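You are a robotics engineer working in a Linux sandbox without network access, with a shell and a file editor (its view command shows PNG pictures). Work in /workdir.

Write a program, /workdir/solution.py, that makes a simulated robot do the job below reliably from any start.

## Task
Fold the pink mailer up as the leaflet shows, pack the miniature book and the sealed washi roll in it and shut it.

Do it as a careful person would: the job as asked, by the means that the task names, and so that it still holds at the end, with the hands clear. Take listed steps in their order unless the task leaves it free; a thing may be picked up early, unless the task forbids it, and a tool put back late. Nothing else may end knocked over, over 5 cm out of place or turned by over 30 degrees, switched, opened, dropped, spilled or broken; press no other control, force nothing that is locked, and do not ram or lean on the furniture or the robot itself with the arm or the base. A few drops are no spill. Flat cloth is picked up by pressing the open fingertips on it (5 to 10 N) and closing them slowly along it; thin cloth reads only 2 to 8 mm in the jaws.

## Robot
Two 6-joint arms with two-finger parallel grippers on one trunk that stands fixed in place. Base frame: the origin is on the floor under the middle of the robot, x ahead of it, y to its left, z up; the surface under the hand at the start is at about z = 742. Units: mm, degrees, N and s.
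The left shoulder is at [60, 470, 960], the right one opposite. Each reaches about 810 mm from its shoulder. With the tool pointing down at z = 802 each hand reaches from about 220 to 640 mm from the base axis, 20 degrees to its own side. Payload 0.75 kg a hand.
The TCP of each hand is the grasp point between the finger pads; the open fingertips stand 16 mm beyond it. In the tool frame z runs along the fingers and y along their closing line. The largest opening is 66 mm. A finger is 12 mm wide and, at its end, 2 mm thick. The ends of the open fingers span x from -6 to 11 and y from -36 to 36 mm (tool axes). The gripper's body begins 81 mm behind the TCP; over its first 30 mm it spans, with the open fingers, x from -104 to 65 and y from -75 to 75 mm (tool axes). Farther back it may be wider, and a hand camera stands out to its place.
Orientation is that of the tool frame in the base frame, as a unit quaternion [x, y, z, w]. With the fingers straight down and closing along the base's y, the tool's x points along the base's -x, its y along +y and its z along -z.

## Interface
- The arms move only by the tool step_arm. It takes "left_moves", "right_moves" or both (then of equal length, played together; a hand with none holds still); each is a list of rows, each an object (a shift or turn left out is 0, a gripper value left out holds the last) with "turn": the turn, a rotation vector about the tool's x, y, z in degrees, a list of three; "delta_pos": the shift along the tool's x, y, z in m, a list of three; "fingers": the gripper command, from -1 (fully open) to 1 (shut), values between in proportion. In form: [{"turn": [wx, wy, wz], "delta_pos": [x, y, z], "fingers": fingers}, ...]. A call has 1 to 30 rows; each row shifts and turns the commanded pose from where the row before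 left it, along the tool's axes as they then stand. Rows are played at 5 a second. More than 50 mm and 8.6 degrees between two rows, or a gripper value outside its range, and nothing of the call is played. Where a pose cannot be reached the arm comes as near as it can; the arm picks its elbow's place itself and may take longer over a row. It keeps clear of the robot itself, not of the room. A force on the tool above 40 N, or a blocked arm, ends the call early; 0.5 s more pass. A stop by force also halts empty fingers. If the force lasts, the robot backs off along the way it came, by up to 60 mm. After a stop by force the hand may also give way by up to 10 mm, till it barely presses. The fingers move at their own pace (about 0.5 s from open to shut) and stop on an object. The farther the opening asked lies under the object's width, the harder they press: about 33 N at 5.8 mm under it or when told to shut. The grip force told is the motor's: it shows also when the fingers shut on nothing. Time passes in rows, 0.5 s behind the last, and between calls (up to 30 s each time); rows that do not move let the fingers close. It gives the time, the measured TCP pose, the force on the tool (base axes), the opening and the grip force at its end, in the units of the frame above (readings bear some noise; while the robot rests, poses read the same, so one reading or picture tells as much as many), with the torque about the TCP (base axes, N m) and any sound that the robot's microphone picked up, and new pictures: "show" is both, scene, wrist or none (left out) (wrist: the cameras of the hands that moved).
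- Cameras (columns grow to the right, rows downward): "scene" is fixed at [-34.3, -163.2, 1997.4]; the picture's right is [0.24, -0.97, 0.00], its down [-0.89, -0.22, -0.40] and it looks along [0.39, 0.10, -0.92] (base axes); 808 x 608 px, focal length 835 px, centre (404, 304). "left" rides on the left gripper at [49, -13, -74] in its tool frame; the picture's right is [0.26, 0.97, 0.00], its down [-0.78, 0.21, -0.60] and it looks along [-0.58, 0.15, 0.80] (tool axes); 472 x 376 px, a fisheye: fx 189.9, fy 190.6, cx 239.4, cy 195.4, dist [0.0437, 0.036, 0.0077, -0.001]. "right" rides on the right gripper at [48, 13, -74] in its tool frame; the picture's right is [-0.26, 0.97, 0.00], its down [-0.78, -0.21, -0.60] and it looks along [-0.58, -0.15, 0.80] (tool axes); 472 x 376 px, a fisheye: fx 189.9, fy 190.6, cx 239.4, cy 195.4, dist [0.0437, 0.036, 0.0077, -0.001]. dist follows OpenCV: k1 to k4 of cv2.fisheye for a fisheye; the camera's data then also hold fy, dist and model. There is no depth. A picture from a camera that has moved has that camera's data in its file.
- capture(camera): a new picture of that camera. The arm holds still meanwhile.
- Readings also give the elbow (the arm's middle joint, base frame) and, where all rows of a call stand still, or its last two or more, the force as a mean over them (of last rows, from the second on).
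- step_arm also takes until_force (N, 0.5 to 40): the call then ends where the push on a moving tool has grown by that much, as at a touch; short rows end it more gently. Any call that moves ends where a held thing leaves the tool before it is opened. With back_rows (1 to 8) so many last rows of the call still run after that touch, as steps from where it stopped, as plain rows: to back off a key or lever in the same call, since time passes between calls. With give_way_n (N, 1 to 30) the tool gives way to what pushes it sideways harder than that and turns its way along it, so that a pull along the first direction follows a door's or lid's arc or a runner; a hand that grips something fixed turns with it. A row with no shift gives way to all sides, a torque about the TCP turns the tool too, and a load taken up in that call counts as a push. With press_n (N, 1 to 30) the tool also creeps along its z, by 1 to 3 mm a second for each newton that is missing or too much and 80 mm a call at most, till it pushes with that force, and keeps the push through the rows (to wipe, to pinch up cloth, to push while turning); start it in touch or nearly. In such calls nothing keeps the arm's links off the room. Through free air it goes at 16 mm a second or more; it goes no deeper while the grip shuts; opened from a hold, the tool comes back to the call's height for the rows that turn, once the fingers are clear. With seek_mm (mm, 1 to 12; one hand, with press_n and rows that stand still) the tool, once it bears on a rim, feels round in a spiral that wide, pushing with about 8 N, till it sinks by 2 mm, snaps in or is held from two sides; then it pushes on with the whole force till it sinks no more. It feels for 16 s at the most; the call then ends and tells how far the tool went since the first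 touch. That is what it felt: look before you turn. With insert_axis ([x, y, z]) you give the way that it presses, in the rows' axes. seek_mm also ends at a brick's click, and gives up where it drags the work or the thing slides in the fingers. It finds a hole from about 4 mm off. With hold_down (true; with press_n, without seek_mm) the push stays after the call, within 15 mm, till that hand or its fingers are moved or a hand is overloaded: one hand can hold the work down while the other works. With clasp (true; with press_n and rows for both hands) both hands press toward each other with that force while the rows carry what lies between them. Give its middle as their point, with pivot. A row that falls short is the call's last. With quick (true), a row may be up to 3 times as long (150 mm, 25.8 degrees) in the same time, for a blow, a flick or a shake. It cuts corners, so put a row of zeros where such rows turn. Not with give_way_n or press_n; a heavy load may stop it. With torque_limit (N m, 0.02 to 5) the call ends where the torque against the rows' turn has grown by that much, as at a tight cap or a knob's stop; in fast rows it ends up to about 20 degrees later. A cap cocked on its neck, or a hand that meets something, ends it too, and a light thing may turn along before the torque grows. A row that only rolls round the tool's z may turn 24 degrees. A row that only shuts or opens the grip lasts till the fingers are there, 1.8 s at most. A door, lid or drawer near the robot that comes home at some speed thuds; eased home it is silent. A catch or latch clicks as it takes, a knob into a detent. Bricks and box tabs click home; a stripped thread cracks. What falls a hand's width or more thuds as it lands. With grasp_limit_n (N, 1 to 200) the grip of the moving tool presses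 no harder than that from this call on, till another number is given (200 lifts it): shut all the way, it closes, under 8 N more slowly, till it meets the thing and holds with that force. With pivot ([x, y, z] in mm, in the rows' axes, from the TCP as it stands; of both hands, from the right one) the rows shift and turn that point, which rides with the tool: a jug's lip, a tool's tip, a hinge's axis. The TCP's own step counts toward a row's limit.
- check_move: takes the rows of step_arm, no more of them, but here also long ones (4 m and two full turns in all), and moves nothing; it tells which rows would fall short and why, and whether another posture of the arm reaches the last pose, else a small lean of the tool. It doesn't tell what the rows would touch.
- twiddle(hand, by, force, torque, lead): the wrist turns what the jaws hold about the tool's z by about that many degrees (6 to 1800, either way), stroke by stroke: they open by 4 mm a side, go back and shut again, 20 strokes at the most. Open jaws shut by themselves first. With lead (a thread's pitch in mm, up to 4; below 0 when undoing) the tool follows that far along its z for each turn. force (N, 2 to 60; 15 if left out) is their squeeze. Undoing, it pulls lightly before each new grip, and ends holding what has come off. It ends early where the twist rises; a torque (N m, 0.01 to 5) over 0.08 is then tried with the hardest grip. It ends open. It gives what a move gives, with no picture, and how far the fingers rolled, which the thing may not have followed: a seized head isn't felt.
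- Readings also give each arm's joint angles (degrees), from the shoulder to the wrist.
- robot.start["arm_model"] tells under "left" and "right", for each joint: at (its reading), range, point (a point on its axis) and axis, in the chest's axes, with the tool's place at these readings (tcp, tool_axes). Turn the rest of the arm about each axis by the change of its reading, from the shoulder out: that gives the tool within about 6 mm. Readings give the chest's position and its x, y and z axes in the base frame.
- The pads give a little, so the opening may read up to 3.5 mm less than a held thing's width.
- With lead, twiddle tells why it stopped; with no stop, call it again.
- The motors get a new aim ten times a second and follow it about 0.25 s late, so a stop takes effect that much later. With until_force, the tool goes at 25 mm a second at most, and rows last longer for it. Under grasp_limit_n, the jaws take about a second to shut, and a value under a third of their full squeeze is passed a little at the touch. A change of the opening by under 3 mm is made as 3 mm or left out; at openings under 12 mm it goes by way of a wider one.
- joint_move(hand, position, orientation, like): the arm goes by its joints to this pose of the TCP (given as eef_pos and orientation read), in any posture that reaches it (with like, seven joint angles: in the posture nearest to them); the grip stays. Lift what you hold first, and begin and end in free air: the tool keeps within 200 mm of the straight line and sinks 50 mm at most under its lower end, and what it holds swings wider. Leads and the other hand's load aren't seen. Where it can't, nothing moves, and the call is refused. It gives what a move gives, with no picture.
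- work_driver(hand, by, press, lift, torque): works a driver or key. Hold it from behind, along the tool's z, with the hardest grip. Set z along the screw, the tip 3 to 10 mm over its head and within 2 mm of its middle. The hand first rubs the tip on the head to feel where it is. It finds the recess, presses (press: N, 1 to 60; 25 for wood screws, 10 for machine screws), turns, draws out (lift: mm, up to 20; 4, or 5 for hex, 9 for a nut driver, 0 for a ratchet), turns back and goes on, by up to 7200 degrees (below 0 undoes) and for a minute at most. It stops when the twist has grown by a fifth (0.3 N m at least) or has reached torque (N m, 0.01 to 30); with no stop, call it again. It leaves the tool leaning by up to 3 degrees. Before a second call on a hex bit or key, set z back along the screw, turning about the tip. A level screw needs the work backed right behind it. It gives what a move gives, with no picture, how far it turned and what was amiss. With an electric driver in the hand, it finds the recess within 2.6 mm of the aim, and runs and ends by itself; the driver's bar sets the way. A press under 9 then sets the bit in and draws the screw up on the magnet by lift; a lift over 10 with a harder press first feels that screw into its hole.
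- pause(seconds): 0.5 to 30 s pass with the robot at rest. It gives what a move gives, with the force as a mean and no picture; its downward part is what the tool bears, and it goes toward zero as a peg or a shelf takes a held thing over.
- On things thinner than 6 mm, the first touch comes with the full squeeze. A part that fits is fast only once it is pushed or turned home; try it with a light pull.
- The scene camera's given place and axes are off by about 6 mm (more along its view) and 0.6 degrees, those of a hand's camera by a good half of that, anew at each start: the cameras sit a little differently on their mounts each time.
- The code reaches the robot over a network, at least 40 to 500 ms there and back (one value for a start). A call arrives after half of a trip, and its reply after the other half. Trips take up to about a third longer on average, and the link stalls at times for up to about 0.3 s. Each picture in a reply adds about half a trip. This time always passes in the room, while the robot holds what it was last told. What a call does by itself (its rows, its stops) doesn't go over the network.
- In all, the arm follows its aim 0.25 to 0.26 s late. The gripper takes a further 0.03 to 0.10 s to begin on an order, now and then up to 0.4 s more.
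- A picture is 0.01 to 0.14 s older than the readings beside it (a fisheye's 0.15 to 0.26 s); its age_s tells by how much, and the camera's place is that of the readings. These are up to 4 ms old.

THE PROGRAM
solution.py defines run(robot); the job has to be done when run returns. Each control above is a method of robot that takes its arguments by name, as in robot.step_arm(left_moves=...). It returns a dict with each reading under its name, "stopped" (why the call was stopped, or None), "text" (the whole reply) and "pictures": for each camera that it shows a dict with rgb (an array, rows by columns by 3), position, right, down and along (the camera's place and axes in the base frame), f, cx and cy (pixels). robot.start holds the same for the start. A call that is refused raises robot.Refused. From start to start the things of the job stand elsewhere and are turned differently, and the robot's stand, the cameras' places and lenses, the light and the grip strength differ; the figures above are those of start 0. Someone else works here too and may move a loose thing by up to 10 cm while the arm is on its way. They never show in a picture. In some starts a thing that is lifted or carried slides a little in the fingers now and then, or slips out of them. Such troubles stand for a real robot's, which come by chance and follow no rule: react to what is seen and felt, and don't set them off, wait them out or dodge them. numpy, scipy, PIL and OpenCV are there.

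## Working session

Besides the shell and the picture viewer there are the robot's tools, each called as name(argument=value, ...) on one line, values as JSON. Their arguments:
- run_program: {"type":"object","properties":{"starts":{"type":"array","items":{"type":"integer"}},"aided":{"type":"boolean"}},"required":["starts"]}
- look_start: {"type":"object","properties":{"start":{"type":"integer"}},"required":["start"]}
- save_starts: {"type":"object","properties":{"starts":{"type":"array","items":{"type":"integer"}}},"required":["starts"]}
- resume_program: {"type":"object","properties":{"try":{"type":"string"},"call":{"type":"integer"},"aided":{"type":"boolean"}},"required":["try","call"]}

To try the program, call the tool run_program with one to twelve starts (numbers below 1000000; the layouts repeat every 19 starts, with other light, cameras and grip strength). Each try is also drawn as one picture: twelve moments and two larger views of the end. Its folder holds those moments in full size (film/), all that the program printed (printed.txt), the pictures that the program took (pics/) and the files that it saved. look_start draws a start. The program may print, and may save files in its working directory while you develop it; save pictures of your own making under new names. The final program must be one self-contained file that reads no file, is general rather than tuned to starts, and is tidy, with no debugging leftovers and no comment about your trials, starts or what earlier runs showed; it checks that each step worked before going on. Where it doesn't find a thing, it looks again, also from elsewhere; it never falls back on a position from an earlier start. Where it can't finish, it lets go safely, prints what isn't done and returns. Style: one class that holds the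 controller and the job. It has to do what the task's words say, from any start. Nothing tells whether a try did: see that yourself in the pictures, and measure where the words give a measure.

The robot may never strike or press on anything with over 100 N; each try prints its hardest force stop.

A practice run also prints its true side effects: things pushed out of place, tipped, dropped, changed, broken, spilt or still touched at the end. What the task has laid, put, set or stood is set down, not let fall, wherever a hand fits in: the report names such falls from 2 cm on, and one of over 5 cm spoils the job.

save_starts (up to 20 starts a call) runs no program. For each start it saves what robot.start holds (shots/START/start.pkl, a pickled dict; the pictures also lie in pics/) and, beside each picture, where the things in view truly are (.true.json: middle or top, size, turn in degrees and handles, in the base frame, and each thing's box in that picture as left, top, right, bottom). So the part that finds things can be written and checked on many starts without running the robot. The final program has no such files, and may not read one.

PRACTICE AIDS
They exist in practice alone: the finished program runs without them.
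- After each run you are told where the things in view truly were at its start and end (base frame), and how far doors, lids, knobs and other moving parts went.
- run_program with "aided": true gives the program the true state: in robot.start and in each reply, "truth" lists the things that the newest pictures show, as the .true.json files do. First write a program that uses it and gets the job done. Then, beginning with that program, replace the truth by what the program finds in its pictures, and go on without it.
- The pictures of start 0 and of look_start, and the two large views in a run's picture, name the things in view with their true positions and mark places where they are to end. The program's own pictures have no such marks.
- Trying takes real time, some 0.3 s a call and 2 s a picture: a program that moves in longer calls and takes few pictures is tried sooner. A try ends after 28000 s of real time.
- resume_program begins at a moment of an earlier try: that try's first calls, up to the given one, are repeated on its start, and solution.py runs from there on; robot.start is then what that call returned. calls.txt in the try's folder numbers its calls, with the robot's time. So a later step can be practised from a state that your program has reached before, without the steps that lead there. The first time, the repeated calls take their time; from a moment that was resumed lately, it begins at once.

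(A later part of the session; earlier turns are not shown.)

```bash
cd /workdir && ls && wc -l dev/full.py && cat build.py && cat drv.py
```

```text
build.py
dev
drv.py
dry.py
log.txt
marks
old
pics
runs
shots
solution.py
start0
tmp
1395 dev/full.py
import re
s=open('/workdir/dev/full.py').read()
s=''.join(l for l in s.splitlines(True) if not l.rstrip().endswith('#D'))
open('/workdir/solution.py','w').write(s);compile(s,'solution.py','exec');print(len(s.splitlines()),'lines; longest',max(map(len,s.splitlines())))
import sys; sys.path.insert(0,'/workdir/dev')
from debug import *
def run(robot): go(robot)
```

```bash
cd /workdir && sed -n 1,480p dev/full.py
```

```text
"""Fold a flat mailer into a box, pack a book and a washi roll in it and shut it.

The cameras fit a model of the creased blank, which also calibrates the arms. All moves are planned in the box's own
frame (u toward the lid, v to the left, z up from the mat) and carry the push that the soft joints need. Card springs
back, so each crease is folded well past the angle at which it is to rest.
"""
import re
from contextlib import suppress

import cv2
import numpy as np
from scipy.spatial.transform import Rotation

HANDS = ('left', 'right')
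SIDE = {'left': 1, 'right': -1}
OTHER = {'left': 'right', 'right': 'left'}
U, V, UP = np.eye(3)

JOINTS = [0, 1, 3, 4, 5, 6]                             # the joints that move, among the seven readings
STIFFNESS = np.array([1.25, 4.7, 4.3, 1.1, 2.1, 1.0])   # N m a degree
OPEN = 66.0
TIP = np.array([2.5, 0.0, 16.0])                        # the shut fingertips, in the tool's frame
HAND_PARTS = (((-35, -75, -105), (33, 75, -70)), ((33, -22, -95), (62, 22, -72)), ((-110, -23, -150), (-35, 23, -85)),
              ((-25, -58, -70), (25, 58, -30)))         # rail, camera, camera mount and finger roots
TRUNK = 186.0                                           # low parts of a hand stay ahead of this x

TABLE = 742.0
CARD = 2.6
FOLDING_PLACE = np.array([367.0, -95.0, 0.0])           # x, y and yaw at which both hands reach all creases
PACKING_PLACE = np.array([378.0, -5.0, 0.0])
ASIDE = np.array([270.0, -430.0])
THINGS = {'book': dict(hand='right', width=52, height=18, rim=4.3), 'roll': dict(hand='left', width=48, height=16, rim=8.5)}


def sin(degrees):
    return np.sin(np.radians(degrees))


def cos(degrees):
    return np.cos(np.radians(degrees))


def unit(vector):
    return np.asarray(vector, float) / np.linalg.norm(vector)


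def ramp(value, low, high):
    return np.clip((value - low) / (high - low), 0, 1)


def turn(vector):
    """Rotation matrix of a rotation vector in degrees."""
    return cv2.Rodrigues(np.radians(np.asarray(vector, float)))[0]


def angles_of(matrix):
    """Rotation vector of a rotation matrix, in degrees."""
    return Rotation.from_matrix(matrix).as_rotvec(degrees=True)


def frame(axes=np.eye(3), origin=(0, 0, 0)):
    pose = np.eye(4)
    pose[:3, :3], pose[:3, 3] = axes, origin
    return pose


def inverse(pose):
    return frame(pose[:3, :3].T, -pose[:3, :3].T @ pose[:3, 3])


def carry(pose, points):
    return np.asarray(points, float) @ pose[:3, :3].T + pose[:3, 3]


def nudge(pose, by):
    """The pose shifted by by[:3] and turned about its own origin by by[3:]."""
    return frame(turn(by[3:6]) @ pose[:3, :3], pose[:3, 3] + by[:3])


def gap(pose, origin):
    """The six numbers that nudge origin onto pose."""
    return np.r_[pose[:3, 3] - origin[:3, 3], angles_of(pose[:3, :3] @ origin[:3, :3].T)]


def spin(point, vector):
    """The motion that turns about a point by a rotation vector in degrees."""
    return frame(origin=point) @ frame(turn(vector)) @ frame(origin=-np.asarray(point, float))


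def aim(point, along, camera_side):
    """Tool pose with the fingertips on a point and the fingers pointing along a direction."""
    z = unit(along)
    x = unit(np.asarray(camera_side, float) - z * np.dot(camera_side, z))
    axes = np.array([x, np.cross(z, x), z]).T
    return frame(axes, np.asarray(point, float) - axes @ TIP)


def spot(pose, opening=0.0, push=(0, 0, 0)):
    """A waypoint: the tool's pose, the opening of the jaws and the force with which the tool bears."""
    return pose, float(opening), np.array(push, float)


def pushing(waypoint, push):
    return spot(*waypoint[:2], push)


def gaping(waypoint, opening):
    return spot(waypoint[0], opening, waypoint[2])


def shifted(waypoint, by):
    return (frame(origin=by) @ waypoint[0], *waypoint[1:])


def drawn_back(waypoint, by):
    return (waypoint[0] @ frame(origin=[0, 0, -by]), *waypoint[1:])


def leaning(point, azimuth, elevation, roll, opening=0.0):
    """Waypoint with the fingertips on a point and the hand lying toward a direction; at roll 0 its camera is on top."""
    back = np.array([cos(elevation) * cos(azimuth), cos(elevation) * sin(azimuth), sin(elevation)])
    top = [-cos(azimuth) * back[2], -sin(azimuth) * back[2], cos(elevation)]
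    return spot(aim(point, -back, turn(back * roll) @ top), opening)


def finger(point, back, face, opening, camera_side):
    """Waypoint with one fingertip on a point, its pad toward `face`, and the hand lying toward `back`."""
    across = np.cross(face, back)
    pose = aim(point, -np.asarray(back, float), across * np.sign(np.dot(across, camera_side)))
    pose[:3, 3] += pose[:3, 1] * np.sign(pose[:3, 1] @ face) * opening / 2
    return spot(pose, opening)


def sample(image, pixels):
    flat = pixels.reshape(-1, 1, 2).astype(np.float32)
    parts = [cv2.remap(image, flat[i:i + 30000], None, cv2.INTER_LINEAR) for i in range(0, len(flat), 30000)]
    return np.concatenate(parts).reshape(pixels.shape[:-1])


def lens(picture, points):
    """Pixels of points given in the camera's own axes."""
    focal = np.array([picture['f'], picture.get('fy', picture['f'])])
    centre = np.array([picture['cx'], picture['cy']]) - 0.5
    if picture.get('model') != 'fisheye':
        return points[..., :2] / np.maximum(points[..., 2:], 1) * focal + centre
    radius = np.hypot(points[..., 0], points[..., 1]) + 1e-9
    angle = np.arctan2(radius, points[..., 2])
    bent = angle * np.polyval(np.r_[np.array(picture['dist'])[::-1], 1], np.minimum(angle ** 2, 2.5))
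    return points[..., :2] * (bent / radius)[..., None] * focal + centre


def along_edges(polygon, step=5.0, trim=2.0):
    """Points along an outline and the outward normals there."""
    polygon = np.array(polygon, float)
    following = np.roll(polygon, -1, 0)
    sense = np.sign((polygon[:, 0] * following[:, 1] - polygon[:, 1] * following[:, 0]).sum())
    points, normals = [], []
    for a, b in zip(polygon, following):
        length = np.linalg.norm(b - a)
        if length > 2 * trim + 1:
            count = max(1, int((length - 2 * trim) / step))
            for t in trim + (np.arange(count) + 0.5) * (length - 2 * trim) / count:
                points.append(np.r_[a + (b - a) * t / length, CARD / 2])
                normals.append(np.cross(np.r_[(b - a) / length, 0], UP) * sense)
    return np.array(points), np.array(normals)


def blank_panels():
    """The flat blank. For each panel: its parent, a point of its crease, the way to its free edge and its outline."""
    def mirrored(half):
        return half + [(u, -v) for u, v in half[::-1]]

    panels = {
        'base': (None, None, None, mirrored([(-54, 88), (54, 88)])),
        'front': ('base', (-54, 0), (-1, 0),
                  mirrored([(-102.5, 1), (-104, 5.5), (-107.5, 8.8), (-112.5, 10), (-112.5, 85), (-54, 85)])),
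        'back': ('base', (54, 0), (1, 0), mirrored([(54, 85), (113, 85)])),
        'lid': ('back', (113, 0), (1, 0), mirrored([(113, 77), (217.6, 77)])),
        'tuck': ('lid', (217.6, 0), (1, 0), mirrored([(217.6, 73), (251, 73), (261, 70.5), (269, 63), (271.5, 53)]))}
    ear = [(56, 85), (56, 132), (59, 135), (96, 135), (110, 110), (111, 85)]
    for hand, side in SIDE.items():
        for name, parent, outline in (
                ('front ear', 'front', [(-u, v) for u, v in ear]),
                ('back ear', 'back', ear),
                ('wing', 'lid', [(114, 77), (117, 88), (124, 100), (134, 111), (161, 127), (195, 127), (212, 77)]),
                ('outer', 'base', [(-53, 88), (-53, 147.2), (53, 147.2), (53, 88)]),
                ('top', f'{hand} outer', [(-50, 147.2), (-50, 154.1), (50, 154.1), (50, 147.2)]),
                ('inner', f'{hand} top', [(-50, 154.1), (-47, 211), (47, 211), (50, 154.1)])):
            panels[f'{hand} {name}'] = (parent, (0, side * outline[0][1]), (0, side), [(u, side * v) for u, v in outline])
    return panels


PANELS = blank_panels()
RIMS = {name: along_edges(panel[3], 12, 0)[0] for name, panel in PANELS.items()}
# The estimated state: the box's x, y and yaw; the scene camera's error (6); for each hand its joints' errors (6) and
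# its camera's error (6); the angle of each crease.
SLOT = {'scene': 3, 'left': 9, 'right': 21, **{name: 32 + k for k, name in enumerate(PANELS) if k}}


class Job:
    def __init__(self, robot):
        self.robot = robot
        self.now = robot.start
        self.chain = {}
        chest = np.round(robot.start['chest position'])
        for hand in HANDS:
            model = robot.start['arm_model'][hand]
            axes = Rotation.from_matrix(np.array(model['tool_axes']).T).as_matrix()
            self.chain[hand] = dict(
                zero=np.array(model['at'])[JOINTS], limits=np.array(model['range'])[JOINTS],
                points=np.array(model['point'])[JOINTS] + chest, tool=frame(axes, np.array(model['tcp']) + chest),
                axes=np.array([unit(a) for a in np.array(model['axis'])[JOINTS]]))
        arm_doubt = [0.6, 0.4, 0.6, 2, 2, 2] + [2.5] * 3 + [0.35] * 3
        self.state = np.zeros(49)
        self.spread = np.diag(np.r_[40, 40, 5, [6] * 3, [0.6] * 3, arm_doubt * 2, [0.2] * 16] ** 2)
        self.command, self.goal, self.plan, self.drift, self.holding, self.taken = {}, {}, {}, {}, {}, {}
        self.lag = {h: np.r_[np.zeros(6), 0.9, 0.3, 0.2, 0.65, 0.37, 0.2, 0.15, 0.2] for h in HANDS}
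        self.lag_spread = {h: np.diag(np.r_[[0.1] * 6, 0.5, 0.3, 0.07, 0.15, 0.1, 0.07, 0.07, 0.07] ** 2) for h in HANDS}
        self.clicks = 0
        self.locked, self.brought = set(), set()
        self.opening = {h: OPEN for h in HANDS}
        self.push = {h: np.zeros(3) for h in HANDS}
        self.strain = {h: np.zeros(6) for h in HANDS}

    # ------------------------------------------------------------------ kinematics

    def forward(self, hand, joints):
        """Tool pose, its Jacobian (mm and degrees per degree) and the joints' places."""
        chain = self.chain[hand]
        pose, axes, points = np.eye(4), [], []
        for axis, point, angle in zip(chain['axes'], chain['points'], joints - chain['zero']):
            axes.append(pose[:3, :3] @ axis)
            points.append(carry(pose, point))
            rotation = turn(axis * angle)
            pose = pose @ frame(rotation, point - rotation @ point)
        pose = pose @ chain['tool']
        axes, points = np.array(axes), np.array(points)
        return pose, np.vstack([np.radians(np.cross(axes, pose[:3, 3] - points)).T, axes.T]), points

    def solve(self, hand, target, joints):
        """Joint angles near the given ones that bring the tool to the target, and what is missing."""
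        weight = np.array([1, 1, 1, 3, 3, 3.0])
        limits = self.chain[hand]['limits']
        for _ in range(50):
            pose, jacobian, _ = self.forward(hand, joints)
            miss = gap(target, pose) * weight
            if np.abs(miss).max() < 0.02:
                break
            jacobian = jacobian * weight[:, None]
            step = np.linalg.solve(jacobian.T @ jacobian + 0.01 * np.eye(6), jacobian.T @ miss)
            joints = np.clip(joints + step / max(1, np.abs(step).max() / 20), limits[:, 0], limits[:, 1])
        return joints, np.abs(miss).max()

    def posture(self, hand, target):
        """The joint angles for a pose with the wrist bent its usual way, or None."""
        wrist = carry(target, [0, 0, -200])
        swivel = np.degrees(np.arctan2(470 - SIDE[hand] * wrist[1], wrist[0] - 60))
        for twist in (0, 90, -90):
            for roll in (0, 120, -120):
                joints, miss = self.solve(hand, target, np.array([swivel, 25, 100, twist, 60, roll], float))
                if miss < 0.5 and joints[4] > 0:
                    return joints
        return None

    def offsets(self, hand, state=None):
        return (self.state if state is None else state)[SLOT[hand]:SLOT[hand] + 6]

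    def read_joints(self, hand, reply=None):
        return np.array((reply or self.now)[hand + '_joint angles'])[JOINTS]

    def read_pose(self, hand, reply=None):
        reply = reply or self.now
        return frame(Rotation.from_quat(reply[hand + '_orientation']).as_matrix(), reply[hand + '_eef_pos'])

    def true_pose(self, hand, state=None, reply=None):
        joints = self.read_joints(hand, reply)
        fix = self.forward(hand, joints + self.offsets(hand, state))[0] @ inverse(self.forward(hand, joints)[0])
        return fix @ self.read_pose(hand, reply)

    def box(self, state=None):
        state = self.state if state is None else state
        return frame(turn([0, 0, state[2]]), [state[0], state[1], TABLE])

    def tip(self, hand, at=TIP):
        """Where the fingertips truly are, in the box's frame."""
        return carry(inverse(self.box()) @ self.true_pose(hand), at)

    def here(self, hand):
        """The waypoint that the hand was last sent to, without its push."""
        return spot(inverse(self.box()) @ self.goal[hand], self.opening[hand])

    def panels(self, state=None):
        """The motion that takes each panel from the flat blank to where it is, in the box's frame."""
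        state = self.state if state is None else state
        poses = {'base': np.eye(4)}
        for name, (parent, crease, out, _) in list(PANELS.items())[1:]:
            poses[name] = poses[parent] @ spin([*crease, CARD / 2], np.array([out[1], -out[0], 0]) * state[SLOT[name]])
        return poses

    def panel(self, name, angle, **others):
        """The motion of one panel if its crease, and any others named, stood at these angles."""
        state = self.state.copy()
        for crease, value in {name: angle, **others}.items():
            state[SLOT[crease]] = value
        return self.panels(state)[name]

    def room(self, waypoint):
        """How far the bulky parts of a hand at a waypoint stay from the card and from the robot's trunk."""
        grid = np.stack(np.meshgrid(*[np.linspace(0, 1, 5)] * 3), -1).reshape(-1, 3)
        points = carry(waypoint[0], np.vstack([low + grid * np.subtract(high, low) for low, high in HAND_PARTS]))
        world = carry(self.box(), points)
        least = world[world[:, 2] < 860, 0].min(initial=999) - TRUNK
        for name, pose in self.panels().items():
            outline = np.array(PANELS[name][3])
            local = carry(inverse(pose), points)
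            beyond = local - np.clip(local, [*outline.min(0), 0], [*outline.max(0), CARD])
            least = min(least, np.linalg.norm(beyond, axis=1).min())
        return least

    # ------------------------------------------------------------------ motion

    def lag_terms(self, hand, joints, drift):
        """The tool's pose and Jacobian, and how the joints' offsets, sag and friction make them trail their command."""
        pose, jacobian, points = self.forward(hand, joints)
        load = [np.linalg.norm((points[4] + points[2] - 2 * points[1])[:2]) / 720, np.linalg.norm((points[4] - points[2])[:2]) / 320]
        return pose, jacobian, np.hstack([np.eye(6), np.eye(6)[:, 1:3] * load, -np.diag(drift)])

    def learn_lag(self, hand):
        """Refine the lag from where a hand has come to rest in free air."""
        _, jacobian, terms = self.lag_terms(hand, self.plan[hand], self.drift[hand])
        sees = jacobian @ terms
        miss = gap(self.read_pose(hand), self.command[hand]) - sees @ self.lag[hand]
        spread = self.lag_spread[hand] + np.diag(np.r_[[0.03] * 6, np.zeros(8)] ** 2)
        noise = jacobian @ jacobian.T * 0.15 ** 2 + np.diag([0.3] * 3 + [0.1] * 3) ** 2
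        gain = spread @ sees.T @ np.linalg.inv(sees @ spread @ sees.T + noise)
        self.lag[hand] = self.lag[hand] + gain @ miss
        self.lag_spread[hand] = spread - gain @ sees @ spread

    def anchor(self, hand, target):
        """Go by the joints to a pose in free air; this also fixes the commanded pose."""
        before = self.read_joints(hand)
        self.now = self.robot.joint_move(hand=hand, position=target[:3, 3].tolist(), like=[30, 10, 0, 95, 0, 75, 30],
                                         orientation=Rotation.from_matrix(target[:3, :3]).as_quat().tolist())
        self.command[hand] = target
        self.plan[hand] = self.read_joints(hand)
        self.drift[hand] = np.clip((self.plan[hand] - before) / 2, -1, 1)
        self.goal[hand] = self.true_pose(hand)

    def row(self, hand, goal, opening, push):
        """One row of step_arm: the goal, plus what the soft joints lose to the push, to sag and to friction."""
        joints, miss = self.solve(hand, goal, self.plan[hand] + self.offsets(hand))
        if miss > 2:
            raise RuntimeError(f'the {hand} hand cannot reach {goal[:3, 3].round()}')
        joints = joints - self.offsets(hand)
        jacobian = self.forward(hand, joints)[1]
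        strain = np.degrees(jacobian[:3]).T @ push / 1000 / STIFFNESS
        self.drift[hand] = np.clip(self.drift[hand] + (joints + strain - self.plan[hand] - self.strain[hand]) / 0.1, -1, 1)
        self.plan[hand], self.goal[hand], self.strain[hand] = joints, goal, strain
        self.push[hand], self.opening[hand] = push, opening
        pose, jacobian, terms = self.lag_terms(hand, joints, self.drift[hand])
        step = gap(inverse(self.command[hand]) @ nudge(pose, jacobian @ (strain - terms @ self.lag[hand])), np.eye(4))
        step /= max(1, np.linalg.norm(step[:3]) / 49, np.linalg.norm(step[3:]) / 8.4)
        self.command[hand] = self.command[hand] @ nudge(np.eye(4), step)
        self.audit()  #D
        return {'delta_pos': (step[:3] / 1000).tolist(), 'turn': step[3:].tolist(), 'fingers': self.fingers(hand)}

    def fingers(self, hand):
        return float(np.clip(1 - 2 * self.opening[hand] / OPEN, -1, 1))

    def rows(self, ways, speed):
        """The rows that lead the hands through their waypoints together, and how many are done at each waypoint."""
        box = self.box()
        rows, ends = {h: [] for h in ways}, [0]
        for leg in range(max(map(len, ways.values()))):
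            legs, count = {}, 1
            for hand, way in ways.items():
                pose, opening, push = way[min(leg, len(way) - 1)]
                tip = self.goal[hand] @ frame(origin=TIP)
                span = gap(box @ pose @ frame(origin=TIP), tip)
                harder = box[:3, :3] @ push - self.push[hand]
                legs[hand] = tip, span, self.opening[hand], opening - self.opening[hand], self.push[hand], harder
                count = max(count, np.linalg.norm(span[:3]) / speed, np.linalg.norm(span[3:]) / min(6.0, 1.5 + speed / 4),
                            np.linalg.norm(harder) / 5)
            count = int(np.ceil(count - 1e-6))
            for share in np.arange(1, count + 1) / count:
                for hand, (tip, span, opening, wider, push, harder) in legs.items():
                    goal = nudge(tip, span * share) @ frame(origin=-TIP)
                    rows[hand].append(self.row(hand, goal, opening + wider * share, push + harder * share))
            ends.append(ends[-1] + count)
        return rows, ends[1:]

    def move(self, speed=25.0, rest=0, free=False, show='none', squeeze=None, again=3, **ways):
        """Lead the hands through their waypoints at `speed` mm a row; `free` tells that they end in free air.

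        Card that springs out of the jaws ends a call like a dropped thing; the move is then taken up `again`.
        """
        ways = {h: way if isinstance(way, list) else [way] for h, way in ways.items()}
        books = (self.command, self.goal, self.plan, self.drift, self.opening, self.push, self.strain)
        before = [dict(book) for book in books]
        try:
            rows, ends = self.rows(ways, speed)
        except RuntimeError:
            for book, entries in zip(books, before):
                book.update(entries)
            raise
        for hand in ways:
            rows[hand] += [{'fingers': self.fingers(hand)}] * rest
        for first in range(0, ends[-1] + rest, 30):
            options = {'grasp_limit_n': squeeze} if squeeze else {}
            self.now = self.robot.step_arm(show=show if first + 30 >= ends[-1] + rest else 'none', **options,
                                           **{h + '_moves': r[first:first + 30] for h, r in rows.items()})
            self.clicks += self.now.get('heard', '').count('click')
            trouble = self.now['stopped'] or ' '.join(str(v) for k, v in self.now.items() if 'out of reach' in k)
            if trouble:
                print('   STOPPED', trouble[:90])  #D
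                self.recover(ways)
                if not again or 'left the tool' not in trouble:
                    raise RuntimeError(trouble)
                leg = np.searchsorted(ends, first + int(re.search(r'row (\d+)|$', trouble).group(1) or 30))
                remaining = {h: way[min(leg, len(way) - 1):] for h, way in ways.items()}
                return self.move(speed, rest, free, show, squeeze, again - 1, **remaining)
        if free:
            for hand in ways:
                self.learn_lag(hand)

    def recover(self, moved):
        """After a stop both arms' commands are where they stand; a hand that was holding the box bears on it again."""
        holders = {h: pushing(self.here(h), self.box()[:3, :3].T @ self.push[h]) for h in HANDS if h not in moved and self.push[h].any()}
        for hand in HANDS:
            self.goal[hand], self.plan[hand], self.drift[hand] = self.true_pose(hand), self.read_joints(hand), np.zeros(6)
            _, jacobian, terms = self.lag_terms(hand, self.plan[hand], self.drift[hand])
            self.command[hand] = nudge(self.read_pose(hand), -jacobian @ terms @ self.lag[hand])
            self.lag_spread[hand][:6, :6] += np.eye(6) * 0.1 ** 2
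            self.push[hand], self.strain[hand] = np.zeros(3), np.zeros(6)
            if hand in moved:
                self.opening[hand] = min(self.now[hand + '_opening'], OPEN)
        if holders:
            self.move(speed=3, **holders)

    def travel(self, hand, waypoint, **options):
        """Take the fingertips straight to a waypoint, with the hand turning as its joints allow."""
        box = self.box()
        end = self.posture(hand, box @ waypoint[0])
        if end is None:
            raise RuntimeError(f'the {hand} hand has no posture for {(box @ waypoint[0])[:3, 3].round()}')
        start, first, last = self.plan[hand] + self.offsets(hand), carry(self.goal[hand], TIP), carry(box @ waypoint[0], TIP)
        steps = int(np.ceil(np.abs(end - start).max() / 22 + 0.1))
        way = []
        for share in np.arange(1, steps + 1) / steps:
            axes = self.forward(hand, start + (end - start) * share)[0][:3, :3]
            way.append(spot(inverse(box) @ frame(axes, first + (last - first) * share - axes @ TIP), waypoint[1]))
        self.move(**{'speed': 40, hand: way, **options})

    def shut(self, hand, squeeze, rows):
        """Shut the jaws with the arm still; gives the opening at which they stop."""
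        self.opening[hand] = 0.0
        self.now = self.robot.step_arm(grasp_limit_n=squeeze, **{hand + '_moves': [{'fingers': 1.0}] * rows})
        if self.now['stopped']:
            trouble = self.now['stopped']
            self.recover([hand])
            raise RuntimeError(trouble)
        return self.now[hand + '_opening']

    def feel(self, hand, waypoint, push):
        """Go to a waypoint just within something, with a push; gives the waypoint at which the hand was stopped."""
        self.move(speed=4, rest=2, **{hand: pushing(waypoint, push)})
        way = unit(push)
        return shifted(waypoint, way * ((self.tip(hand) - carry(waypoint[0], TIP)) @ way))

    def land(self, hand, waypoint):
        """Come down onto the surface at a waypoint; gives the waypoint at the height where it was felt."""
        self.move(**{hand: shifted(waypoint, UP * 22)})
        self.move(speed=5, free=True, rest=1, **{hand: shifted(waypoint, UP * 7)})
        return self.feel(hand, shifted(waypoint, -UP * 2), -UP * 4)

    def glide(self, hand, way):
        """Sink through waypoints just above the mat, on which a fingertip would stick; gives the trim in height that it takes.

        The hand never turns back upward, as the joints' friction would then throw it off.
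        """
```

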